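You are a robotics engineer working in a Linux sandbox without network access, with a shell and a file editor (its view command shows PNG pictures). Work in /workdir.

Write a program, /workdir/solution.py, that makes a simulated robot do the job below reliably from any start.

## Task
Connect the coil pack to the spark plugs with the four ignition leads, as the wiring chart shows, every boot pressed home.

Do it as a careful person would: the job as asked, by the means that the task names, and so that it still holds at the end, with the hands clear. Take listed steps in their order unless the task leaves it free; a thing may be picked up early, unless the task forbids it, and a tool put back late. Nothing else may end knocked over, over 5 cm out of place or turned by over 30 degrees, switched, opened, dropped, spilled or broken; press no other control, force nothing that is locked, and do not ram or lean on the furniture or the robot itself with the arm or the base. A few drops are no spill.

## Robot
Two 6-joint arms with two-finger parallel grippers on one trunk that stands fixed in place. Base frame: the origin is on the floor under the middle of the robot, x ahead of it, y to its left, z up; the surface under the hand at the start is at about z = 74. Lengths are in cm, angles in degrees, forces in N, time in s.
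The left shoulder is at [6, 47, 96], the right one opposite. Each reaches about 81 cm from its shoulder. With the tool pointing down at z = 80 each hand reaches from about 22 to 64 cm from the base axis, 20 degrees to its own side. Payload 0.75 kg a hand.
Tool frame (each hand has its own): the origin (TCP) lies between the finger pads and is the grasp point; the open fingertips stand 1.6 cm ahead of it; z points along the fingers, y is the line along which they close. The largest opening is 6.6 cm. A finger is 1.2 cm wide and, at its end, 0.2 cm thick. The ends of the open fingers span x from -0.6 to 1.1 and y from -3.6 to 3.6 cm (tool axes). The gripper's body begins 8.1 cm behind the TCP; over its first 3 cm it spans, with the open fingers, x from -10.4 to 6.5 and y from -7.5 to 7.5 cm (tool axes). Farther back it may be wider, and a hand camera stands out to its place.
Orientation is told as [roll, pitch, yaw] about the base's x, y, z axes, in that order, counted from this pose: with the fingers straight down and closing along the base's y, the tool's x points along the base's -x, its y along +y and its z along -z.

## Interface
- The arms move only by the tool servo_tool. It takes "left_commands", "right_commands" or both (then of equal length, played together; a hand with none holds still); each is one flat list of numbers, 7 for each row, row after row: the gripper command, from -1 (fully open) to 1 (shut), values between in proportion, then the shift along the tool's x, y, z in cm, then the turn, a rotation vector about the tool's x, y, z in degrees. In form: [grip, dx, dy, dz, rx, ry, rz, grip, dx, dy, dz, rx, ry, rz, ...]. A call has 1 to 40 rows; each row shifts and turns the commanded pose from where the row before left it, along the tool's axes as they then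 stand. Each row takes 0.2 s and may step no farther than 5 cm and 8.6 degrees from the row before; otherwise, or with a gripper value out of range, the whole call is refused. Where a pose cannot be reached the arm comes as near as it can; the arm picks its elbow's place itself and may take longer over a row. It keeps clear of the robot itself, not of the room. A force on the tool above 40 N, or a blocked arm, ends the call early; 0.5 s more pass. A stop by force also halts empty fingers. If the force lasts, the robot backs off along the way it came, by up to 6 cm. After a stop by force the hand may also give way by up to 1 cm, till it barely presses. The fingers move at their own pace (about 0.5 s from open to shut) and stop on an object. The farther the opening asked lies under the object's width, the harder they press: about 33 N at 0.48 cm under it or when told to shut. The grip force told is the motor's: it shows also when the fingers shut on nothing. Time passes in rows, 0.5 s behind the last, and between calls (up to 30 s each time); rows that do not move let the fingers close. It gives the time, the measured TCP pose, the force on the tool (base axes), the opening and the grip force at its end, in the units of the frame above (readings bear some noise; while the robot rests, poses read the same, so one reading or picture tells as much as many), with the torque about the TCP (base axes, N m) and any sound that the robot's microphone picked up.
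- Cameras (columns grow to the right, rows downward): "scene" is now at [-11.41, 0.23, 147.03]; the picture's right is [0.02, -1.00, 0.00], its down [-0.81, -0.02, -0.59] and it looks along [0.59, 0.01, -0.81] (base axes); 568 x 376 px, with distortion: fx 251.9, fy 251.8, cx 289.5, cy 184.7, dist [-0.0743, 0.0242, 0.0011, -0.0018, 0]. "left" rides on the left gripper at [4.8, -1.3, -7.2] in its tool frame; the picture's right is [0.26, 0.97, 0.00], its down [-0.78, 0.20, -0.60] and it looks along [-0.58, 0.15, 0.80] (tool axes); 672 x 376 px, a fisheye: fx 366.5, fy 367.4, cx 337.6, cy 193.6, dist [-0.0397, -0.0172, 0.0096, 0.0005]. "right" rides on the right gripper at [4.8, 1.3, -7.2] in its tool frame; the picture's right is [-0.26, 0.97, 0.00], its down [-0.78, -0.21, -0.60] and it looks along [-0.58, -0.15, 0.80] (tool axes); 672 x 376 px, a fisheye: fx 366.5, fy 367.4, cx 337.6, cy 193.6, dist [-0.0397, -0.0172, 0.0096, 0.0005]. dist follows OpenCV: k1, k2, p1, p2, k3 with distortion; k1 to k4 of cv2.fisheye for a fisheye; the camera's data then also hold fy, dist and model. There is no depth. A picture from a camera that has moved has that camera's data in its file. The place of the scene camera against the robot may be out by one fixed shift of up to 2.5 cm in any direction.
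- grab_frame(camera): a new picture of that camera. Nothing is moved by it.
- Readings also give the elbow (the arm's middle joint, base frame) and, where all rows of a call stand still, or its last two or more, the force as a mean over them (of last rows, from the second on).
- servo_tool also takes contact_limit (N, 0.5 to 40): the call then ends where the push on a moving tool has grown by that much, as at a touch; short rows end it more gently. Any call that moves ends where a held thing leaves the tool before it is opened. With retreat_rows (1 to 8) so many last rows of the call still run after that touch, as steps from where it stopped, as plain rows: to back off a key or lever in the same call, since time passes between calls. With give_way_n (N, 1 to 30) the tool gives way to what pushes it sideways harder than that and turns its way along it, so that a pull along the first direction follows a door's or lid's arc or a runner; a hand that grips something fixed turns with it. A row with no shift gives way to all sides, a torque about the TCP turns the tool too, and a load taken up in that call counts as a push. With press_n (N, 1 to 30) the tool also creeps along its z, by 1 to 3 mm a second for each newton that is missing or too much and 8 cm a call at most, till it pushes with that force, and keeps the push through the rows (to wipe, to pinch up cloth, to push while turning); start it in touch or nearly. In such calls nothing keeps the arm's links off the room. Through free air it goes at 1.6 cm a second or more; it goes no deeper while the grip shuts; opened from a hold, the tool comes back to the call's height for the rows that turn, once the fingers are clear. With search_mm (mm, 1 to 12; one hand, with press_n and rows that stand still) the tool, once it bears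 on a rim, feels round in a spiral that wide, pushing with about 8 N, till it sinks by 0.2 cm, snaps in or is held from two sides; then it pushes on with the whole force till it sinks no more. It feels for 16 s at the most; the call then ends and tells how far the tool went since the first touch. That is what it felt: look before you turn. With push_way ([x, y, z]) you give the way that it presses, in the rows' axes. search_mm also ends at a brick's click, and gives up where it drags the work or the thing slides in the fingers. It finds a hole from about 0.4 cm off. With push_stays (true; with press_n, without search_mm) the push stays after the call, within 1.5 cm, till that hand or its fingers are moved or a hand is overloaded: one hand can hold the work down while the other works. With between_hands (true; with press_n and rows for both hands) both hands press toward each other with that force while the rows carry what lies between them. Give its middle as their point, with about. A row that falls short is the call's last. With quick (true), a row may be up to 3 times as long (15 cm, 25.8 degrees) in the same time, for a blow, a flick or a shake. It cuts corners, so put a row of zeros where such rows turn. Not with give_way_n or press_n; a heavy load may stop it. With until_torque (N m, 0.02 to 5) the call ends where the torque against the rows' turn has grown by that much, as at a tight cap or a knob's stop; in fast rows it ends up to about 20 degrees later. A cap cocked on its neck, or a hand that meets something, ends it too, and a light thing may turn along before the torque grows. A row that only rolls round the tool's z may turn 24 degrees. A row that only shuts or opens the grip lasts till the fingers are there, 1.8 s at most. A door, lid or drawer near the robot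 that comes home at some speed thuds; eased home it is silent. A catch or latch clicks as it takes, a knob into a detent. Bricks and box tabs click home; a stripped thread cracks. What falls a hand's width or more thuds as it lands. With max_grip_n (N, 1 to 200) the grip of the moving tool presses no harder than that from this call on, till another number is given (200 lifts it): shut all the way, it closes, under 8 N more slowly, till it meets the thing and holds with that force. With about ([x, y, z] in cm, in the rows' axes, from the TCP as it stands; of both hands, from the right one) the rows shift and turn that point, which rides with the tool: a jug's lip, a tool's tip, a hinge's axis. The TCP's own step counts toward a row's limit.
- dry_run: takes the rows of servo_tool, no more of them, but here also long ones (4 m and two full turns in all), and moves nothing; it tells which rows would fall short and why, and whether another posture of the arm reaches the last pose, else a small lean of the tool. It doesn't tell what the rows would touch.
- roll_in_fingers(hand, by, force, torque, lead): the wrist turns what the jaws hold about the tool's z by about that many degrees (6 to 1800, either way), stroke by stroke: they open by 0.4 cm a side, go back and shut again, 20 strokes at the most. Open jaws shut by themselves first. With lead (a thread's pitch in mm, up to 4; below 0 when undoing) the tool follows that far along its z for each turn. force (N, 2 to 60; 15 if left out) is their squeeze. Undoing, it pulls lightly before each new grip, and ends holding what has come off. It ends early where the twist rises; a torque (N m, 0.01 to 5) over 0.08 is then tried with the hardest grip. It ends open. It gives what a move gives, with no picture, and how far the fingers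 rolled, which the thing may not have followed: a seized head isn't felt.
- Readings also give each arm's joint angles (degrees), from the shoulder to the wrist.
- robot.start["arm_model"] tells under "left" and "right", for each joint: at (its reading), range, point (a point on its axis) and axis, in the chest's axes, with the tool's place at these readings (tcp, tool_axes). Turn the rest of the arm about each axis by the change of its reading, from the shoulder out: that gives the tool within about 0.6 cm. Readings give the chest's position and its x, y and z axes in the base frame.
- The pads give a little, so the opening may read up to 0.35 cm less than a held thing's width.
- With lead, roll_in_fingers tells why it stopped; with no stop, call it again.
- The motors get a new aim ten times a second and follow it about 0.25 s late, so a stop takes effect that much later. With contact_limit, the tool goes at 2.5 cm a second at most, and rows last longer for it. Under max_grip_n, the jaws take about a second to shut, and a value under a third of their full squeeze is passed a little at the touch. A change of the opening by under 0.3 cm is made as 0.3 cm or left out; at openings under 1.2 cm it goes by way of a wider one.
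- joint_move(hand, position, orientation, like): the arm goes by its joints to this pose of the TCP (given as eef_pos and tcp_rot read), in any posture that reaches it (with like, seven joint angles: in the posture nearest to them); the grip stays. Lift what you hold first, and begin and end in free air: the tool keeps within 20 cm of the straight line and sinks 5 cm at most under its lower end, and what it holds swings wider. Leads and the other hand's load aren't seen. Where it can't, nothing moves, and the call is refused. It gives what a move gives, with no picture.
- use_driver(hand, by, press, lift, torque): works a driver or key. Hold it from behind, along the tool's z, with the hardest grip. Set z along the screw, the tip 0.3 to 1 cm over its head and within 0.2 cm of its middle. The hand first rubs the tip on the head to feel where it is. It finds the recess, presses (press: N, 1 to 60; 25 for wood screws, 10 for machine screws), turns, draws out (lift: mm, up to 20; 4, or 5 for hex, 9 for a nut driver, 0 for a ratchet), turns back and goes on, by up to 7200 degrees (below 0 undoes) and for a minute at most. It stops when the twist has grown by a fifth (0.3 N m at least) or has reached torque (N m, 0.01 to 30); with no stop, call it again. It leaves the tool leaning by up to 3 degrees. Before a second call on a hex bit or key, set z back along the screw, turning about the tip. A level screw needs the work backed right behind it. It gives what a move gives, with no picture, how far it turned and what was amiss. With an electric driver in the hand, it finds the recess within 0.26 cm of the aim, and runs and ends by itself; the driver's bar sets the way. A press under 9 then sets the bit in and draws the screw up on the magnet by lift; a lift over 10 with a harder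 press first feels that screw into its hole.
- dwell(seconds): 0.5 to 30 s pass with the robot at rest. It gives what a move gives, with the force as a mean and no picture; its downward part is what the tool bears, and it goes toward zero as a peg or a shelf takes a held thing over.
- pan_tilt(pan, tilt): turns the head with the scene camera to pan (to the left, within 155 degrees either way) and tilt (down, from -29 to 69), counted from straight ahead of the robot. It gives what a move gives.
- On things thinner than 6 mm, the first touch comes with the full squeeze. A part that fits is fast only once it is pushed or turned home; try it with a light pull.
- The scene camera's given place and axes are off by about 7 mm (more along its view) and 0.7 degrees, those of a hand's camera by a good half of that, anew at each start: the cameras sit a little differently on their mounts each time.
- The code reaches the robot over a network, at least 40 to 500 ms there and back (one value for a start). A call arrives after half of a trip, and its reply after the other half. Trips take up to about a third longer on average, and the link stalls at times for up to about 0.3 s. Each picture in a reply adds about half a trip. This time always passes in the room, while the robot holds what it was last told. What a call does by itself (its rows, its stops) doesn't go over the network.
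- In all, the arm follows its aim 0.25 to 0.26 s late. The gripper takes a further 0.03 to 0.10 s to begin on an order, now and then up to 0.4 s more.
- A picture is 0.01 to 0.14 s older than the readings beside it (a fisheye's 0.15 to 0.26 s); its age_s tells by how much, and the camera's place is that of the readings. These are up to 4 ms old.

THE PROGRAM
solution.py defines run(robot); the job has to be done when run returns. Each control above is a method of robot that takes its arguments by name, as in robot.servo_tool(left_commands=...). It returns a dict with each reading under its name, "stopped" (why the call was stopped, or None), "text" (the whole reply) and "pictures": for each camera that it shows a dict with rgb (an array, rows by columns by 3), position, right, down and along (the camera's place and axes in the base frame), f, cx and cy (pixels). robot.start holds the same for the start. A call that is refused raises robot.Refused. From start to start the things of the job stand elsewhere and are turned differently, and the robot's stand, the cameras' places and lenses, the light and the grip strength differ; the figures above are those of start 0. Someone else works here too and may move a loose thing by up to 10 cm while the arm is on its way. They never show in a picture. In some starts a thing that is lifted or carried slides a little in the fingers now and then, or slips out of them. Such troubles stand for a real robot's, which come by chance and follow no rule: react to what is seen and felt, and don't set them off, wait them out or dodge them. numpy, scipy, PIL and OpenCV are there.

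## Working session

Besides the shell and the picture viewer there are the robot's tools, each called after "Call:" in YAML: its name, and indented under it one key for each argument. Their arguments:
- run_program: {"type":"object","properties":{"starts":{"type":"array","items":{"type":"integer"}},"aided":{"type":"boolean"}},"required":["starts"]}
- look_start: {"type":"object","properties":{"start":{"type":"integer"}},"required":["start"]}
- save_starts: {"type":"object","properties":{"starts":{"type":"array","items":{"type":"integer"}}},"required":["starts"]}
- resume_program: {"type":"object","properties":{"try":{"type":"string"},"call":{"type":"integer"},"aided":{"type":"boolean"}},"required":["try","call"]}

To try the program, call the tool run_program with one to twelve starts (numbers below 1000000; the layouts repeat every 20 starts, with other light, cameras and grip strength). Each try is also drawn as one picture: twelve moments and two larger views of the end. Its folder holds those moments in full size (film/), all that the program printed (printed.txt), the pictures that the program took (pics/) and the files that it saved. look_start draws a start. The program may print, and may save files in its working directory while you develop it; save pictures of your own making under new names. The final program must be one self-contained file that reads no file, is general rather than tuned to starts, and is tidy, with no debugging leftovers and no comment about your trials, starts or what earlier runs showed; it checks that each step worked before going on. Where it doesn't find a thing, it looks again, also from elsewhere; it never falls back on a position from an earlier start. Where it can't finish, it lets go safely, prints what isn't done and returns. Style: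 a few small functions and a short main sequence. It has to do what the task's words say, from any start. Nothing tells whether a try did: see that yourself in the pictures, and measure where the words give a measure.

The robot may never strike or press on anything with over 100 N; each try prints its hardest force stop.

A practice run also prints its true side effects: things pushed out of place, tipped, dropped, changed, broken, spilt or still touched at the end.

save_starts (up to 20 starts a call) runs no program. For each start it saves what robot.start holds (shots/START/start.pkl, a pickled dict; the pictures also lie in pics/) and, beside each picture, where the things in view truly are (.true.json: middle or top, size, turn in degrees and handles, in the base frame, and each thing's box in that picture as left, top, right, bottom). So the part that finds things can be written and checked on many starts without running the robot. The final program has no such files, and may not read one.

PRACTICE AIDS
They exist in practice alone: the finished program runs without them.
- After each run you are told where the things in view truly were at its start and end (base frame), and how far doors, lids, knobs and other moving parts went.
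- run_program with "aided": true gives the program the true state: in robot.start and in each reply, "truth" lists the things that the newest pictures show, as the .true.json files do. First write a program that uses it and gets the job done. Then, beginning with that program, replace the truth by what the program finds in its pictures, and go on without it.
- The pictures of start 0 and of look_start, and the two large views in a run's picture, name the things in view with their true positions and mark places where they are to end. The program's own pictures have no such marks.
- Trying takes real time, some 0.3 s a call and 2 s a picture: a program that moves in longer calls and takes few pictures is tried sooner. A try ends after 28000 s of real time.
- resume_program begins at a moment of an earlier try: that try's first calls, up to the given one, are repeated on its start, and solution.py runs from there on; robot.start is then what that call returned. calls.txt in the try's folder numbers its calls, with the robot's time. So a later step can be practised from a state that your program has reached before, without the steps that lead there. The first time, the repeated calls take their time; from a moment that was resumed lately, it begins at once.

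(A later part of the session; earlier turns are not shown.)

```bash
cd /workdir && cat src/25_leads.py src/30_arm.py
```

```text
# ---------------------------------------------------------------- finding the leads

CABLE_RADIUS = 0.35
CABLE_LENGTH = 36


@dataclass(eq=False)
class Kind:
    """The shape of a boot. Places along it count from its tip."""
    name: str
    sections: tuple  # from, to, radius: the part that goes in, the part to hold, the neck
    colours: tuple  # place, radius, colour
    tilts: tuple  # how far the fingers may lean toward its tip, the best first
    cost: float  # what speaks against taking a lead by it

    def __post_init__(self):
        (_, self.depth, thin), (_, _, self.radius), (_, self.length, neck) = self.sections
        self.grip = self.sections[1][1] - 0.65
        sides = [(t, r, a, 0) for t0, t1, r in self.sections for t in np.linspace(t0 + 0.1, t1 - 0.1, 6) for a in (-90, 90)]
        rims = [(0.05, 0.72 * thin, a, 1) for a in (-45, -25, -8, 8, 25, 45)]
        rims += [(self.depth, self.radius, a, 1) for a in (-65, -52, -40, 40, 52, 65)]
        self.outline = np.array(sides + rims + [(self.length, neck, a, 2) for a in (-40, -15, 15, 40)]).T


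BLACK = Kind("long black boot", ((0.2, 4.75, 0.71), (4.75, 6.8, 1.29), (7.25, 8.2, 0.46)),
             ((0.7, 0.7, "dark"), (2.2, 0.7, "dark"), (3.7, 0.7, "dark"), (5.4, 0.95, "dark"), (6.2, 0.95, "dark"),
              (8.6, 0.35, "blue"), (9.4, 0.35, "blue")), (35, 39, 28, 22), 0)
GREY = Kind("short grey boot", ((0.15, 1.35, 0.31), (1.35, 3.7, 0.85), (4.1, 5.2, 0.5)),
            ((0.4, 0.25, "brass"), (0.8, 0.25, "brass"), (2.2, 0.7, "plain"), (3.2, 0.7, "plain"), (4.5, 0.45, "plain"),
             (5.6, 0.35, "blue"), (6.4, 0.35, "blue")), (37, 43, 50, 30, 22), 3)
PIECE = Kind("piece of cable", ((0, 0.5, CABLE_RADIUS), (0.5, 1.85, CABLE_RADIUS), (1.85, 2.4, CABLE_RADIUS)),
             ((0.3, 0.35, "blue"), (1.2, 0.35, "blue"), (2.1, 0.35, "blue")), (15,), 8)


@dataclass(eq=False)
class Boot:
    kind: Kind
    tip: np.ndarray
    way: np.ndarray  # from the cable toward the tip
    score: float = 0.0
    squash: np.ndarray = field(default_factory=lambda: np.eye(3))  # how a grip flattens it

    def at(self, place):
        return self.tip - np.multiply.outer(place, self.way)

    @property
    def middle(self):
        return self.at(self.kind.grip)

    @property
    def across(self):
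        return np.linalg.svd(self.way[None])[2][1:]

    def moved(self, T):
        return Boot(self.kind, apply(T, self.tip), T[:3, :3] @ self.way, self.score)

    def points(self):
        """Points a cable's radius under the surface."""
        ring = spin(2, np.arange(0, 360, 60))[:, 0, :2] @ self.across
        return np.vstack([self.at(t) + ring * (r - CABLE_RADIUS)
                          for t0, t1, r in self.kind.sections for t in np.linspace(t0 + 0.3, t1 - 0.3, int(t1 - t0) + 1)])


@dataclass(eq=False)
class Lead:
    black: Boot
    cable: np.ndarray  # from the black boot on
    grey: Boot = None

    @cached_property
    def pieces(self):
        """Places to pinch the cable, toward the black boot and toward the grey one."""
        def near(cable):
            ways = unit(cable[:-2] - cable[2:])
            return [Boot(PIECE, cable[i + 1] + PIECE.grip * ways[i], ways[i]) for i in (1, 4, 7)]
        return near(self.cable), near(self.cable[::-1])

    def moved(self, T):
        return Lead(self.black.moved(T), apply(T, self.cable), self.grey and self.grey.moved(T))

    def points(self, aimed_at=None, carried=None):
        """Points all over the lead, without what the hand is after and without what a carried part drags along."""
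        boots, cable = [boot for boot in (self.black, self.grey) if boot], self.cable
        near_black, near_grey = self.pieces
        if carried in [self.black, *near_black]:
            return np.zeros((0, 3))
        if carried in boots + near_grey:
            boots, cable = boots[:1], cable[:6]
        if aimed_at in boots + near_black + near_grey:
            boots = [boot for boot in boots if boot is not aimed_at]
            cable = cable[norm(cable - aimed_at.at(aimed_at.kind.length), axis=-1) > (3.5 if aimed_at.kind is PIECE else 2.5)]
        return np.vstack([cable] + [boot.points() for boot in boots])

    def course(self):
        """The middle line from tip to tip, five points a cm."""
        line = np.vstack([self.black.at(np.arange(8.0)), self.cable] + ([self.grey.at(np.arange(4.0, -1, -1))] if self.grey else []))
        return np.linspace(line[:-1], line[1:], 5, endpoint=False, axis=1).reshape(-1, 3)


@lru_cache(maxsize=40)
def colour_map(view, colour):
    """How many pixels deep each pixel lies in a patch of the colour; negative outside."""
    r, g, b = cv2.GaussianBlur(view.rgb, (0, 0), 0.7).transpose(2, 0, 1)
    warmth = (r - b) / (r + b + 20)
    mask = {"blue": warmth < -0.2, "brass": warmth > 0.33, "plain": (np.abs(warmth + 0.04) < 0.12) & (g > 55),
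            "dark": (np.abs(warmth) < 0.2) & (g < 95)}[colour]
    inside, outside = (cv2.distanceTransform(m.astype(np.uint8), cv2.DIST_L2, 5) for m in (mask, ~mask))
    return cv2.GaussianBlur(np.minimum(inside, 99) - np.minimum(outside, 99), (0, 0), 0.7)


@lru_cache(maxsize=20)
def edge_map(view, blur):
    """Thin edges, smeared by blur pixels, as vectors at twice the angle of their normals."""
    image = cv2.GaussianBlur(16 * np.sqrt(view.rgb), (0, 0), 1.0)
    gradient = cv2.Sobel(image, -1, 1, 0) + 1j * cv2.Sobel(image, -1, 0, 1)
    doubled = (gradient ** 2).mean(-1)
    slope = np.sqrt(doubled) * 16
    thin = cv2.Canny(slope.real.astype(np.int16), slope.imag.astype(np.int16), 80, 120, L2gradient=True) > 0
    edges = thin * doubled / (np.abs(doubled) + 20 ** 2)
    return cv2.GaussianBlur(np.dstack([edges.real, edges.imag]).astype(np.float32), (0, 0), blur) * 2.5 * blur


def evidence(views, points, radius, colour):
    """How well the views agree that a rod of this colour runs through the points: from -2 to 1."""
    total = 0
    for view in views:
        pixels, scale, seen = view.sight(points)
        value = np.clip(sample(colour_map(view, colour), pixels) * scale / radius, -2, 1)
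        if colour == "blue":
            value = np.maximum(value, np.where(sample(colour_map(view, "dark"), pixels) > 0, -0.7, -2))
        total = total + np.stack([value * seen, seen])
    return total[0] / np.maximum(total[1] + 0.5, 2.5)


def colour_score(views, kind, tips, ways):
    return np.mean([evidence(views, tips - t * ways, r, colour) for t, r, colour in kind.colours], 0)


def edge_score(view, kind, tips, ways, blur, squash=np.eye(3)):
    """The share of the boot's outline that lies on edges of the picture, smeared by blur cm."""
    t, r, angle, role = kind.outline[..., None]
    tips, ways = tips[:, None], ways[:, None]
    axis = tips - t * ways
    to_eye = view.eye - axis
    near = (to_eye - ways * dot(to_eye, ways)) @ inv(squash)
    angle = np.where(role == 0, np.sign(angle) * np.arccos(r / np.maximum(norm(near, axis=-1, keepdims=True), 2)),
                     np.radians(angle))
    near = unit(near) * np.where((role == 1) & (dot(to_eye, ways) > 0), -1, 1)
    side = np.cross(ways, near)
    points = axis + r * (near * np.cos(angle) + side * np.sin(angle)) @ squash
    along = np.where(role == 0, ways, (side * np.cos(angle) - near * np.sin(angle)) @ squash)
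    pixels, scale, seen = view.sight(points)
    u, v = np.moveaxis(unit(view.pixels(points + 0.05 * along) - pixels), -1, 0)
    edges = sample(edge_map(view, max(1, round(blur / np.median(scale)))), pixels)
    return (np.minimum(edges[..., 0] * (v * v - u * u) - edges[..., 1] * 2 * u * v, 1) * seen).mean(-1)


def fit_boot(views, boot, cm=0.3, degrees=8, prior=None):
    """The pose near the given one that best fits the pictures, found by narrowing random search."""
    kind, random = boot.kind, np.random.default_rng(0)
    mean, spread = np.zeros(5), np.diag([cm] * 3 + [np.radians(degrees)] * 2) ** 2
    for blur in np.repeat([0.25, 0.12, 0.06], 5):
        x = random.multivariate_normal(mean, spread, 200)
        ways = unit(boot.way + x[:, 3:] @ boot.across)
        tips = boot.middle + x[:, :3] + kind.grip * ways
        scores = 0.4 * colour_score(views, kind, tips, ways) + (prior(tips, ways) if prior else 0)
        scores += np.sort([edge_score(view, kind, tips, ways, blur, boot.squash) for view in views], 0)[-4:].mean(0)
        elite = x[np.argsort(scores)[-30:]]
        mean, spread = elite.mean(0), 0.3 * spread + 0.7 * (elite - mean).T @ (elite - mean) / 30
    return Boot(kind, tips[scores.argmax()], ways[scores.argmax()], scores.max())


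def spot_cables(view):
    """Points on the table where a scene picture shows long thin blue things."""
    r, _, b = view.rgb.transpose(2, 0, 1)
    cold = (b - r) / (b + r + 20)
    thin = cv2.morphologyEx(cold, cv2.MORPH_TOPHAT, np.ones((7, 7)))
    points = view.on_plane(np.argwhere((cold > 0.03) & (thin > 0.17))[:, ::-1], UP * (TABLE + 0.5))
    points = points[(np.abs(points - [44, 0, TABLE]) < [26, 64, 1]).all(-1)]
    points = points[best_apart(points, points[:, 0], 2, 200)]
    return points[(norm(points[:, None] - points, axis=-1) < 9).sum(-1) > 5]


def blue_cloud(views, low, high):
    """Points on cables within a box."""
    points = grid(*map(np.arange, low, high, [0.75] * 3))
    points = points[evidence(views, points, CABLE_RADIUS, "blue") > -0.3]
    points = (points[:, None] + grid(*[(-0.25, 0, 0.25)] * 3)).reshape(-1, 3)
    scores = evidence(views, points, CABLE_RADIUS, "blue")
    return points[scores > 0.25][best_apart(points[scores > 0.25], scores[scores > 0.25], 0.55, 600)]


def directions(count):
    """Unit vectors spread evenly over the sphere."""
    z, angle = np.linspace(-1, 1, count), np.arange(count) * np.pi * (3 - 5 ** 0.5)
    return np.column_stack([np.sqrt(1 - z * z) * np.cos(angle), np.sqrt(1 - z * z) * np.sin(angle), z])


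def find_boots(views, kind, cloud, least=0.45):
    """The boots of this kind in which cables of the cloud end."""
    ways = np.tile(directions(400), (len(cloud), 1))
    tips = np.repeat(cloud, 400, 0) + (kind.length + 0.4) * ways
    scores = np.zeros(len(tips))
    for t, r, colour in kind.colours[::-1]:
        scores += evidence(views, tips - t * ways, r, colour)
        keep = np.argsort(scores)[-max(len(scores) // 2, 500):]
        tips, ways, scores = tips[keep], ways[keep], scores[keep]
    scores = scores / len(kind.colours) + np.mean([edge_score(view, kind, tips, ways, 0.25) for view in views], 0)
    seeds = [i for i in best_apart(tips - kind.grip * ways, scores, 1.5, 6) if scores[i] > 0.2]
    boots = [fit_boot(views, Boot(kind, tips[i], ways[i])) for i in seeds]
    order = best_apart(np.array([b.middle for b in boots]), [b.score for b in boots], 1.6 * kind.radius, 6)
    return [boots[i] for i in order if boots[i].score > least]


def trace(views, black, greys, others=()):
    """The lead that begins in a black boot and is none of the others: its cable, a point a cm, and its grey boot."""
    taken = cKDTree(np.vstack([np.zeros(3)] + [other.course() for other in others]))
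    bends = np.vstack([[0, 0, 0], 0.15 * directions(14), 0.33 * directions(30), 0.55 * directions(40)])
    paths, ways, scores = black.at(black.kind.length)[None, None], -black.way[None], np.zeros(1)
    endings = []
    for length in range(1, CABLE_LENGTH + 3):
        onward = unit(ways[:, None] + bends)
        points = paths[:, -1:] + onward
        gain = evidence(views, points, CABLE_RADIUS, "blue") - 3 * (1 - dot(onward, ways[:, None])[..., 0])
        gain -= 3 * short(points[..., 2], TABLE) + 2 * (taken.query(points, distance_upper_bound=1)[0] < 0.55)
        if length > 5:
            gain -= (norm(points[:, :, None] - paths[:, None, :-4], axis=-1) < 0.6).any(-1)
        scores = (scores[:, None] + gain).ravel()
        points, onward = points.reshape(-1, 3), onward.reshape(-1, 3)
        keep = np.argsort(scores)[-2500:]
        keep = keep[best_apart(np.c_[points, onward][keep], scores[keep], 0.35, 80)]
        paths = np.concatenate([paths[keep // len(bends)], points[keep, None]], 1)
        ways, scores = onward[keep], scores[keep]
        for grey in greys if length >= CABLE_LENGTH - 2 else ():
            miss = norm(paths[:, -1] - grey.at(grey.kind.length), axis=-1) + norm(ways - grey.way, axis=-1)
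            endings += [(scores[i] - 3 * miss[i], paths[i], grey) for i in np.flatnonzero(miss < 1.5)]
        if length == CABLE_LENGTH:
            endings.append((scores[0] - 12, paths[0], None))
    return Lead(black, *max(endings, key=lambda e: e[0])[1:])


# ---------------------------------------------------------------- the arms

FLANGE = np.array([[0.0, 0.0, 1.0], [0.0, 1.0, 0.0], [-1.0, 0.0, 0.0]])
MID_POSTURE = np.array([55.0, 25.0, 80.0, 0.0, 70.0, 20.0])
ERROR_DOUBT = np.r_[1.2, 1.0, 1.2, 3.0, 2.0, 3.0, [0.3] * 6, [0.4] * 3, [0.35] * 3]
SAG = np.array([0.0, -0.6, -0.2, 0.0, 0.0, 0.0])  # the lead that a joint needs against gravity
FRICTION = np.array([0.25, 0.55, 0.45, 0.25, 0.2, 0.3])  # and against its friction
WIDEST = 6.6
HAND_BOXES = np.array([[[-2.3, -7.7, -10], [2.3, 7.7, -7.5]], [[2.3, -2.5, -9.5], [6.5, 2.5, -7.2]],
                       [[-10.4, -3, -13.5], [0, 3, -10]], [[-3.5, -3.5, -22], [3.5, 3.5, -10]]])
HAND_POINTS = np.vstack([grid(*map(np.linspace, low, high, np.int_((high - low) / 3.2) + 2)) for low, high in HAND_BOXES])
FINGER = np.array([[1.6, -0.5, 1.1, 0.25], [0, -0.9, 1.5, 0.9], [-1.5, -1.4, 1.9, 1.6], [-3, -2, 2.4, 2.3],
                   [-5.3, -2.7, 3.1, 2.8]])  # sections: z, from x, to x, thickness


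def finger_sections(z):
    return [np.interp(-z, -FINGER[:, 0], FINGER[:, k]) for k in (1, 2, 3)]


def finger_points(opening):
    """Points along the edges of both fingers, in the tool frame."""
    z = np.array([1.6, 0.8, 0, -1, -2, -3.2, -4.5, -6])
    x0, x1, thick = finger_sections(z)
    return np.vstack([np.column_stack([x, side * (opening / 2 + out * thick), z])
                      for side in (-1, 1) for x in (x0, x1) for out in (0, 1)])


def finger_boxes(opening, slices):
    """Both fingers as stacks of boxes in the tool frame."""
    z = 1.6 - 9.1 * np.linspace(0, 1, slices + 1) ** 1.5
    x0, x1, thick = finger_sections((z[1:] + z[:-1]) / 2)
    inner = np.full(slices, opening / 2)
    return np.vstack([np.transpose([[x0, y0, z[1:]], [x1, y1, z[:-1]]], (2, 0, 1))
                      for y0, y1 in ((inner, inner + thick), (-inner - thick, -inner))])


def hand_boxes(opening):
    """The hand as boxes in the tool frame, with the gap between its fingers filled."""
    one, other = np.split(finger_boxes(opening, 5), 2)
    return np.vstack([HAND_BOXES, np.stack([other[:, 0], one[:, 1]], 1)])


class Arm:
    """One arm. Its poses and joint angles q are the true ones: readings corrected by the calibration."""

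    def __init__(self, robot, side):
        model = robot.start["arm_model"][side]
        points = np.array(model["point"])
        upper = points[3] - points[1]
        self.robot, self.side, self.sign = robot, side, 1 if side == "left" else -1
        self.mirror = np.array([-self.sign, 1, 1, -self.sign, 1, -self.sign])
        self.shoulder = points[1] + robot.start["chest position"]
        self.lengths = norm(upper), norm(points[5] - points[3]), norm(model["tcp"] - points[5])
        self.bend = np.degrees(np.arctan2(norm(upper[:2]), upper[2])) * np.sign(upper[0]) - model["at"][1]
        self.limits = np.delete(model["range"], 2, 0) + np.array([7, -7])
        self.errors = np.zeros(18)  # joint offsets, joint slopes, the camera's turn and shift on its mount
        self.reading, self.opening, self.snapped = robot.start, WIDEST, False
        self.aim = self.read_pose()
        self.field = View(robot.start["pictures"][side])  # the camera's field of view, in the tool frame
        self.field.T = self.mount = inv(self.aim) @ self.field.T
        self.field.block(np.eye(4), finger_boxes(WIDEST - 0.3, 20))
        self.trail = None  # the postures since the thing in the fingers was picked up

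    def chain(self, q):
        """The elbow, the wrist and the tool's pose."""
        a = np.moveaxis(q * self.mirror, -1, 0)
        base = spin(2, a[0])
        elbow = self.shoulder + (base @ spin(1, a[1] + self.bend - 90))[..., 0] * self.lengths[0]
        fore = base @ spin(1, a[1] + a[2] - 90)
        wrist = elbow + fore[..., 0] * self.lengths[1]
        hand = fore @ spin(0, a[3]) @ spin(1, a[4]) @ spin(0, a[5])
        return elbow, wrist, pose(hand @ FLANGE, wrist + hand[..., 0] * self.lengths[2])

    def tool(self, q):
        return self.chain(q)[2]

    def solve(self, T):
        """The joint angles for a pose, with the elbow up and the wrist bent forward; a stretched arm if too far."""
        upper, fore, hand = self.lengths
        x, y, z = np.moveaxis(apply(T, [0, 0, -hand]) - self.shoulder, -1, 0)
        fold = np.arccos(np.clip((x * x + y * y + z * z - upper ** 2 - fore ** 2) / (2 * upper * fore), -1, 1))
        lean = np.arctan2(np.hypot(x, y), z) - np.arctan2(fore * np.sin(fold), upper + fore * np.cos(fold))
        swing, lean, fold = np.degrees([np.arctan2(y, x), lean, fold])
        M = transposed(spin(2, swing) @ spin(1, lean + fold - 90)) @ T[..., :3, :3] @ FLANGE.T
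        M = np.moveaxis(M, (-2, -1), (0, 1))
        wrist = np.arctan2(M[1, 0], -M[2, 0]), np.arccos(np.clip(M[0, 0], -1, 1)), np.arctan2(M[0, 1], M[0, 2])
        return np.stack([swing, lean - self.bend, fold + self.bend, *np.degrees(wrist)], -1) * self.mirror

    def ease(self, q):
        """How many degrees the joints are from their limits and from a stretched elbow or wrist."""
        inside = np.minimum(q - self.limits[:, 0], self.limits[:, 1] - q).min(-1)
        return np.minimum.reduce([inside, q[..., 2] - 27, q[..., 4] - 12, 150 - q[..., 2]])

    def slip(self, q, errors=None):
        """What the true joint angles have beyond their readings."""
        errors = self.errors if errors is None else errors
        return errors[:6] + errors[6:12] * np.radians(q - MID_POSTURE)

    def camera(self, q_read, errors=None):
        errors = self.errors if errors is None else errors
        return self.tool(q_read + self.slip(q_read, errors)) @ self.mount @ nudge(errors[12:])

    def read(self, name):
        return self.reading[f"{self.side}_{name}"]

    def read_pose(self):
        R = Rotation.from_euler("xyz", self.read("tcp_rot"), degrees=True).as_matrix()
        return pose(R @ TOOL_DOWN, self.read("eef_pos"))

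    @property
    def q(self):
        q = self.solve(self.read_pose())
        return q + self.slip(q)

    @property
    def T(self):
        return self.tool(self.q)

    def relax(self):
        """Commands the pose that just keeps the arm where it is, which ends any push."""
        self.aim = self.tool(self.solve(self.read_pose()) + SAG)
        angles = Rotation.from_matrix(self.aim[:3, :3] @ TOOL_DOWN).as_euler("xyz", degrees=True)
        with suppress(self.robot.Refused):
            self.reading = self.robot.joint_move(hand=self.side, position=self.aim[:3, 3].tolist(),
                                                 orientation=angles.tolist(), like=self.read("joint angles"))

    def send(self, poses, **options):
        """Plays commanded poses, one a row."""
        rows = []
        for B in poses:
            d = gap(self.aim, B)
            n = int(max(1, np.ceil(norm(d[:3]) / 8.4), np.ceil(norm(d[3:]) / 4.8)))
            start = self.aim
            for k in range(1, n + 1):
                step = gap(self.aim, start @ nudge(d * k / n))
                rows.append([1 - 2 * self.opening / WIDEST, *step[3:], *step[:3]])
                self.aim = start @ nudge(d * k / n)
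        for i in range(0, len(rows), 40):
            commands = {self.side + "_commands": np.ravel(rows[i:i + 40]).tolist()}
            self.reading = self.robot.servo_tool(**commands, **options)
            self.snapped |= "snap" in str(self.reading.get("heard"))
            stopped = self.reading["stopped"] or "out of reach" in self.reading["text"] and "out of reach"
            if stopped:
                self.relax()
                raise Trouble(f"the {self.side} arm was stopped ({stopped})")

    def follow(self, path, **options):
        """Runs through true joint angles, leading each joint by what it trails."""
        if self.trail:
            self.trail += list(path)
        lead = SAG + FRICTION * np.tanh(np.diff([self.q, *path], axis=0) / 0.15)
        self.send(self.tool(path - self.slip(path - self.slip(path)) + lead), **options)

    def line(self, T, step=2.0, **options):
        self.follow(self.solve(between(self.T, T, step)), **options)

    def retrace(self):
        """Goes back the way it came since it picked something up."""
        trail, self.trail = np.array(self.trail), None
        self.follow(trail[np.abs(trail - self.q).max(1).argmin()::-1])

    def fingers(self, opening):
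        self.opening = min(opening, WIDEST)
        self.send([self.aim] * 2)

    def correct(self, point, goal, R, fine=0.03):
        """One command that takes a point of the tool frame to the goal, with a lead against the joints' friction."""
        q, read, ordered = self.q, self.solve(self.read_pose()), self.solve(self.aim)
        need = self.solve(pose(R, goal - R @ point)) - q
        need[3:] *= np.abs(need[3:]) > 0.4
        need[:3] = 0
        here = apply(self.tool(q + need), point)
        J = (apply(self.tool(q + need + np.eye(6)[:3]), point) - here).T
        need[:3] = np.linalg.solve(J, goal - here)
        least = SAG + 0.6 * FRICTION * np.sign(need)
        lead = np.where(need > 0, np.maximum(ordered - read, least), np.minimum(ordered - read, least))
        lead = np.clip(lead, SAG - 3 * FRICTION, SAG + 3 * FRICTION)
        moves = np.abs(need) * np.r_[norm(J, axis=0), 1, 1, 1] > fine
        self.send([self.tool(np.where(moves, read + need + lead, ordered))])

    def settle(self, point, goal, R, within, tries=8):
        """Works a point of the tool frame onto the goal. Returns how far off it stays."""
        for _ in range(tries):
            if norm(goal - apply(self.T, point)) < within:
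                break
            self.correct(point, goal, R, within / 2)
        return norm(goal - apply(self.T, point))

    def press(self, force, R, twist=0.0, circle=0.0):
        """Pushes straight down at the orientation R, twisting to and fro or circling, which frees what would jam."""
        phases = np.r_[0, 0, 0, np.arange(45, 721, 45), 0, 0]
        places = self.aim[:3, 3] + circle * spin(2, phases)[..., 0] * (phases > 0)[:, None]
        with suppress(Trouble):
            self.send(pose(spin(2, twist * np.sin(np.radians(phases))) @ R, places),
                      press_n=force, push_way=(-UP @ self.aim[:3, :3]).tolist(), give_way_n=1)
        self.aim = self.read_pose()
```

```bash
cd /workdir && cat src/40_room.py
```

```text
# ---------------------------------------------------------------- moving about and looking

ROBOT_BOXES = np.array([[[-40, -65, 0], [18.5, 65, 83]], [[-2, 39, 0], [14, 55, 100]], [[-2, -55, 0], [14, -39, 100]]])


class Cell:
    """The robot and what it knows of the room."""

    def __init__(self, robot):
        self.robot = robot
        self.arms = [Arm(robot, "left"), Arm(robot, "right")]
        self.random = np.random.default_rng(0)
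        self.engine = self.chart = self.chart_home = self.wiring = None
        self.sightings = []
        self.fitted = {}  # the leads on the engine, by well
        self.loose = {arm: [] for arm in self.arms}  # the leads that lie about
        self.home = set()  # the wells and towers whose boots are pressed home
        self.mishaps = []  # the tool poses that were tried in vain
        self.mind()

    def other(self, arm):
        return self.arms[arm is self.arms[0]]

    def hole(self, name):
        return apply(self.engine, {**WELLS, **TOWERS}[name])

    def plugged(self, boot):
        """Whether this is one of the boots that have been plugged in."""
        seats = [self.hole(name) + (boot.kind.grip - boot.kind.depth) * UP for name in self.home | set(self.fitted)]
        return any(norm(boot.middle - seat) < 1.6 * boot.kind.radius for seat in seats)

    def mind(self, **exceptions):
        """Makes the known leads the obstacles."""
        leads = itertools.chain(self.fitted.values(), *self.loose.values())
        self.obstacles = cKDTree(np.vstack([np.zeros(3)] + [lead.points(**exceptions) for lead in leads]))

    def from_things(self, points):
        """Each point's distance from the engine and the chart; from anywhere these may be, till they are found."""
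        if self.engine is None:
            return points[..., 2] - TABLE - 10
        local = apply(inv(self.engine), points)
        if self.chart is None:
            chart = np.maximum(0.85 * (8.5 - local[..., 0]) + 0.4 * local[..., 2], np.abs(local[..., 1]) - 36)
            chart = np.maximum(chart, local[..., 2] - 28)
        else:
            chart = box_distance(apply(inv(self.chart), points), CHART_BOX) - 0.7
        return np.minimum(box_distance(local, ENGINE_BOXES), chart)

    def from_room(self, points):
        return np.minimum.reduce([self.from_things(points), box_distance(points, ROBOT_BOXES), points[..., 2] - TABLE])

    def from_leads(self, points, reach=4):
        return np.minimum(self.obstacles.query(points, distance_upper_bound=reach)[0], reach) - CABLE_RADIUS

    def from_arm(self, arm, points):
        elbow, wrist, T = arm.chain(arm.q)
        hand = box_distance(apply(inv(T), points), hand_boxes(arm.read("width")))
        share = np.clip(dot(points - elbow, wrist - elbow) / dot(wrist - elbow, wrist - elbow), 0, 1)
        return np.minimum(hand, norm(points - elbow - share * (wrist - elbow), axis=-1) - 4.5)

    def clearances(self, arm, q, opening, load=None):
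        """How far the fingers (with their load) and the rest of the hand stay from solid things, and all from leads."""
        elbow, wrist, T = arm.chain(q)
        carried = apply(T, np.zeros((0, 3)) if load is None else load)
        forearm = np.linspace(elbow, wrist, 7, axis=-2) - 4 * UP
        parts = np.hstack([apply(T, finger_points(opening)), carried]), np.hstack([apply(T, HAND_POINTS), forearm])
        solid = [np.minimum(self.from_room(p), self.from_arm(self.other(arm), p) - 2).min(-1) for p in parts]
        near = self.obstacles.data[cKDTree(apply(T, [0, 0, -8])).query(self.obstacles.data)[0] < 15]
        hand = box_distance(apply(inv(T), near), hand_boxes(opening)).min(-1, initial=4) - CABLE_RADIUS
        return np.stack([*solid, np.minimum(hand, self.from_leads(np.hstack([carried, forearm])).min(-1))], -1)

    def route(self, arm, goal, load=None, strain=None):
        """A way to the goal in joint space, bent to keep clear of things; None if there is none."""
        start, wanted = arm.q, np.array([2.5, 3.0, 2.0])
        least = np.minimum(self.clearances(arm, np.array([start, goal]), arm.opening, load).min(0), wanted)

        def way(bends, steps):
            t = np.linspace(0, 1, steps + 1)[:, None]
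            bend = (bends[..., None, :6] * (1 - t) + bends[..., None, 6:] * t) * np.abs(np.sin(np.pi * t)) ** 0.8
            return start + (goal - start) * t + bend

        def judge(q):
            clear = self.clearances(arm, q.reshape(-1, 6), arm.opening, load).reshape(*q.shape[:-1], 3)
            T = arm.tool(q)
            faults = short(clear, wanted) ** 2 @ [2, 2, 1] + 20 * short(clear[..., 2], 0.3)
            faults += 0.3 * short(arm.ease(q), 3) ** 2 + (strain(T) if strain else 0)
            lengths = norm(np.diff(T[..., :3, 3], axis=-2), axis=-1) + 0.1 * norm(np.diff(q, axis=-2), axis=-1)
            return ((0.3 + faults[..., 1:] + faults[..., :-1]) * lengths).sum(-1), clear.min(-2), arm.ease(q).min(-1)

        best, spread = np.zeros(12), np.tile([7, 6, 9, 12, 12, 12], 2)
        _, clear, ease = judge(way(best, 24))
        if (clear < least - 0.1).any() or ease < 0 or strain:
            bends = np.tile(grid(np.arange(-36, 37, 12), np.arange(-30, 21, 10), np.arange(-30, 46, 15), [0], [0], [0]), 2)
            for steps in (14, 17, 20, 23, 26, 30):
                elite = bends[np.argsort(judge(way(bends, steps))[0])[:8]]
                best, spread = elite[0], 0.6 * spread + 0.25 * elite.std(0)
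                bends = best + spread * np.vstack([np.zeros(12), self.random.normal(size=(50, 12))])
            _, clear, ease = judge(way(best, 30))
        if (clear[:2] < np.minimum(least[:2], 1.2) - 0.4).any() or ease < min(-4, arm.ease(start) - 1):
            return None
        fine = way(best, 200)
        effort = np.maximum(norm(np.diff(arm.tool(fine)[:, :3, 3], axis=0), axis=-1) / 3.5,
                            np.abs(np.diff(fine, axis=0)).max(-1) / 7).cumsum() * (1 if load is None else 1.5)
        shares = (1 - np.cos(np.linspace(0, np.pi, int(1.25 * effort[-1]) + 3)[1:])) / 2
        return fine[1:][np.searchsorted(effort / effort[-1], shares)]

    def travel(self, arm, goal, **options):
        path = self.route(arm, goal, **options)
        if path is None:
            raise Trouble(f"the {arm.side} arm finds no way to {arm.tool(goal)[:3, 3].round()}")
        arm.follow(path)

    def resting(self, arm):
        return arm.solve(pose(spin(2, -20 * arm.sign) @ TOOL_DOWN, [29, 40 * arm.sign, 104]))

    def rest(self, arm):
        if np.abs(arm.q - self.resting(arm)).max() > 6:
            self.travel(arm, self.resting(arm))
        arm.opening = WIDEST

    def snapshot(self, arm):
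        """A picture from a hand at rest, placed by the arm's joints."""
        arm.send([arm.aim])
        view = View(self.robot.grab_frame(camera=arm.side)["pictures"][arm.side])
        view.q_read = arm.solve(view.T @ inv(arm.mount))
        view.T = arm.camera(view.q_read)
        view.block(arm.T, finger_boxes(arm.read("width") + 0.2 * (arm.opening == 0), 20))
        return view

    def look(self, arm, anchor=True):
        """A picture from a hand that knows what is hidden in it; placed by the engine's marks where these show."""
        view, other = self.snapshot(arm), self.other(arm)
        view.block(other.T, np.vstack([HAND_BOXES, finger_boxes(other.read("width"), 12)]))
        view.block(self.engine, ENGINE_BOXES)
        if self.chart is not None:
            view.block(self.chart, CHART_BOX)
        if anchor:
            register(view, self.engine, rough=False)
        return view

    def aimed(self, arm, target, azimuth, elevation, roll, distance):
        """The joint angles that point the hand's camera at a target."""
        R = spin(2, azimuth) @ spin(1, elevation)
        eye = target - R[..., 0] * np.expand_dims(distance, -1)
        R = R @ spin(0, roll) @ FLANGE @ spin(2, 90 + 15 * arm.sign) @ spin(0, -8)
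        return arm.solve(pose(R, eye) @ inv(arm.mount @ nudge(arm.errors[12:])))

    def safe_to_look(self, arm, q):
        q = q[arm.ease(q) > 3]
        return q[(self.clearances(arm, q, WIDEST) > [4.5, 4.5, 3]).all(-1)] if len(q) else q

    def go_to_first(self, arm, postures):
        """Moves the open hand to the first of the postures that it finds a way to."""
        arm.opening = WIDEST
        path = next((p for p in (self.route(arm, q) for q in postures[:4]) if p is not None), None)
        if path is not None:
            arm.follow(path)
        return path is not None

    def viewpoints(self, arm, targets, distance, lowest):
        """Postures to look from, and what each would tell about the places of the targets."""
        n, draw = 1500, self.random.uniform
        aims = targets.mean(0) + (self.random.choice(targets, n) - targets.mean(0)) * draw(0, 0.6, (n, 1))
        q = self.aimed(arm, aims + draw(-0.12, 0.12, (n, 3)) * distance, draw(-150, 60, n) * arm.sign,
                       draw(lowest, 88, n), draw(-50, 50, n), distance * draw(1, 1.35, n))
        q = self.safe_to_look(arm, q)[:220]
        T = arm.tool(q)
        pixels, _, seen = arm.field.sight(apply(inv(T), targets))
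        seen &= (np.abs(pixels / arm.field.size - 0.5) < 0.46).all(-1)
        eyes = apply(T, arm.mount[:3, 3])[:, None]
        rays = (targets[:, None] + unit(eyes - targets)[:, :, None] * np.arange(1.6, 18, 1.1)[:, None])[seen]
        clear = np.minimum(self.from_things(rays), self.from_arm(self.other(arm), rays)).min(-1) > 0
        weights = seen * 1.0
        weights[seen] = clear * np.where(self.from_leads(rays, 1.2).min(-1) > 0.45, 1, 0.1)
        return q, knowledge(eyes, targets, weights)

    def watch(self, arms, targets, count, distance, lowest, earlier=()):
        """Takes that many more pictures, each from where it tells most about the places of the targets."""
        views = list(earlier)
        for _ in range(count):
            known = 0.05 * np.eye(3) + sum(knowledge(view.eye, targets, view.sight(targets)[2]) for view in views)
            choices = []
            for arm in arms:
                q, news = self.viewpoints(arm, targets, distance, lowest)
                gain = np.linalg.slogdet(known + news)[1].mean(-1) - 0.002 * np.abs(q - arm.q).max(-1)
                choices.append((gain.max(initial=-99), arm, q[np.argsort(-gain)]))
            for _, arm, q in sorted(choices, key=lambda choice: -choice[0]):
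                if self.go_to_first(arm, q):
                    views.append(self.look(arm))
                    break
        return views

    def calibrate(self, arm):
        """Takes a picture of the engine, and fits the engine's pose and both arms' errors to all such pictures."""
        view = self.snapshot(arm)
        covariance = register(view, self.engine, rough=True)
        if covariance is None:
            return
        weight = np.linalg.cholesky(inv(covariance + np.diag([0.1] * 3 + [0.05] * 3) ** 2)).T
        self.sightings.append((arm, view.q_read, inv(self.engine) @ view.T, weight))

        def unpack(x):
            return pose(spin(2, x[0]), [x[1], x[2], TABLE]), dict(zip(self.arms, x[3:].reshape(2, -1)))

        def misfit(x):
            E, errors = unpack(x)
            seen = [W @ gap(E @ local, a.camera(q, errors[a])) for a, q, local, W in self.sightings]
            return np.r_[np.ravel(seen), x[3:] / np.tile(ERROR_DOUBT, 2)]

        x = np.r_[turn_of(self.engine[:3, :3])[2], self.engine[:2, 3], self.arms[0].errors, self.arms[1].errors]
        self.engine, errors = unpack(least_squares(misfit, x, loss="soft_l1", f_scale=2, max_nfev=8, x_scale="jac").x)
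        for a in self.arms:
            a.errors = errors[a]


def knowledge(eye, targets, weights):
    """What a look from the eye tells about each target's place: much across the line of sight, nothing along it."""
    ray = unit(targets - eye)[..., None]
    return (np.eye(3) - ray * transposed(ray)) * (weights * (30 / norm(targets - eye, axis=-1)) ** 2)[..., None, None]


def find_engine(cell):
    """Clears the head's view and finds the engine roughly."""
    for arm in cell.arms:
        arm.relax()
        arm.line(arm.tool(cell.resting(arm)), step=3)
    for tilt in (52, 45, 60):
        cell.robot.pan_tilt(pan=0, tilt=tilt)
        cell.engine = spot_engine(View(cell.robot.grab_frame(camera="scene")["pictures"]["scene"]))
        if cell.engine is not None:
            return
    raise Trouble("the engine is not in sight")


def calibrate_arms(cell):
    """Lets each hand look at the engine from many sides, which tells how far its readings are off."""
    changes = grid((0, -12, 12, -25, 25), (0, -10, 10, -20), (0, -25, 25), (0, 4, 8))
    changes = changes[np.argsort(norm(changes / [12, 10, 25, 4], axis=-1))]
    for arm in cell.arms:
        for wish in ((25, 55, 0), (55, 35, 0), (60, 65, 70), (90, 60, 30), (-10, 40, 0), (0, 70, -60), (30, 28, -30)):
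            angles = (np.r_[wish, 28] + changes) * [-arm.sign, 1, -arm.sign, 1]
            if cell.go_to_first(arm, cell.safe_to_look(arm, cell.aimed(arm, apply(cell.engine, [-7, 0, 5]), *angles.T))):
                cell.calibrate(arm)
        cell.rest(arm)
        if sum(sighting[0] is arm for sighting in cell.sightings) < 4:
            raise Trouble(f"the {arm.side} hand's camera does not find the engine")


def find_chart(cell):
    """Finds the chart, and reads from it which tower belongs to each well."""
    place, views = np.r_[apply(cell.engine, [12, 0, 0])[:2], 0], []
    angles = grid(np.arange(-40, 41, 10), (25, 33, 41), (-25, 0, 25), (34, 38, 42))
    angles = angles[np.argsort(norm((angles - [0, 30, 0, 38]) / [15, 10, 15, 6], axis=-1))]
    for arm, aside in zip(itertools.cycle(cell.arms), (0, 0, -7, 7, 9, -9, -18, 18)):
        target = apply(chart_pose(place), [0, aside - 2, 17])
        if cell.go_to_first(arm, cell.safe_to_look(arm, cell.aimed(arm, target, *angles.T))):
            views.append(cell.look(arm))
            cell.rest(arm)
            place, count = locate_chart(views, place)
            if len(views) > 1 and count >= (6 if cell.wiring else 7):
                cell.wiring = cell.wiring or read_chart(views, chart_pose(place))
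                if cell.wiring:
                    cell.chart = chart_pose(place)
                    cell.chart_home = cell.chart if cell.chart_home is None else cell.chart_home
                    return
    raise Trouble("the wiring chart cannot be read")
```

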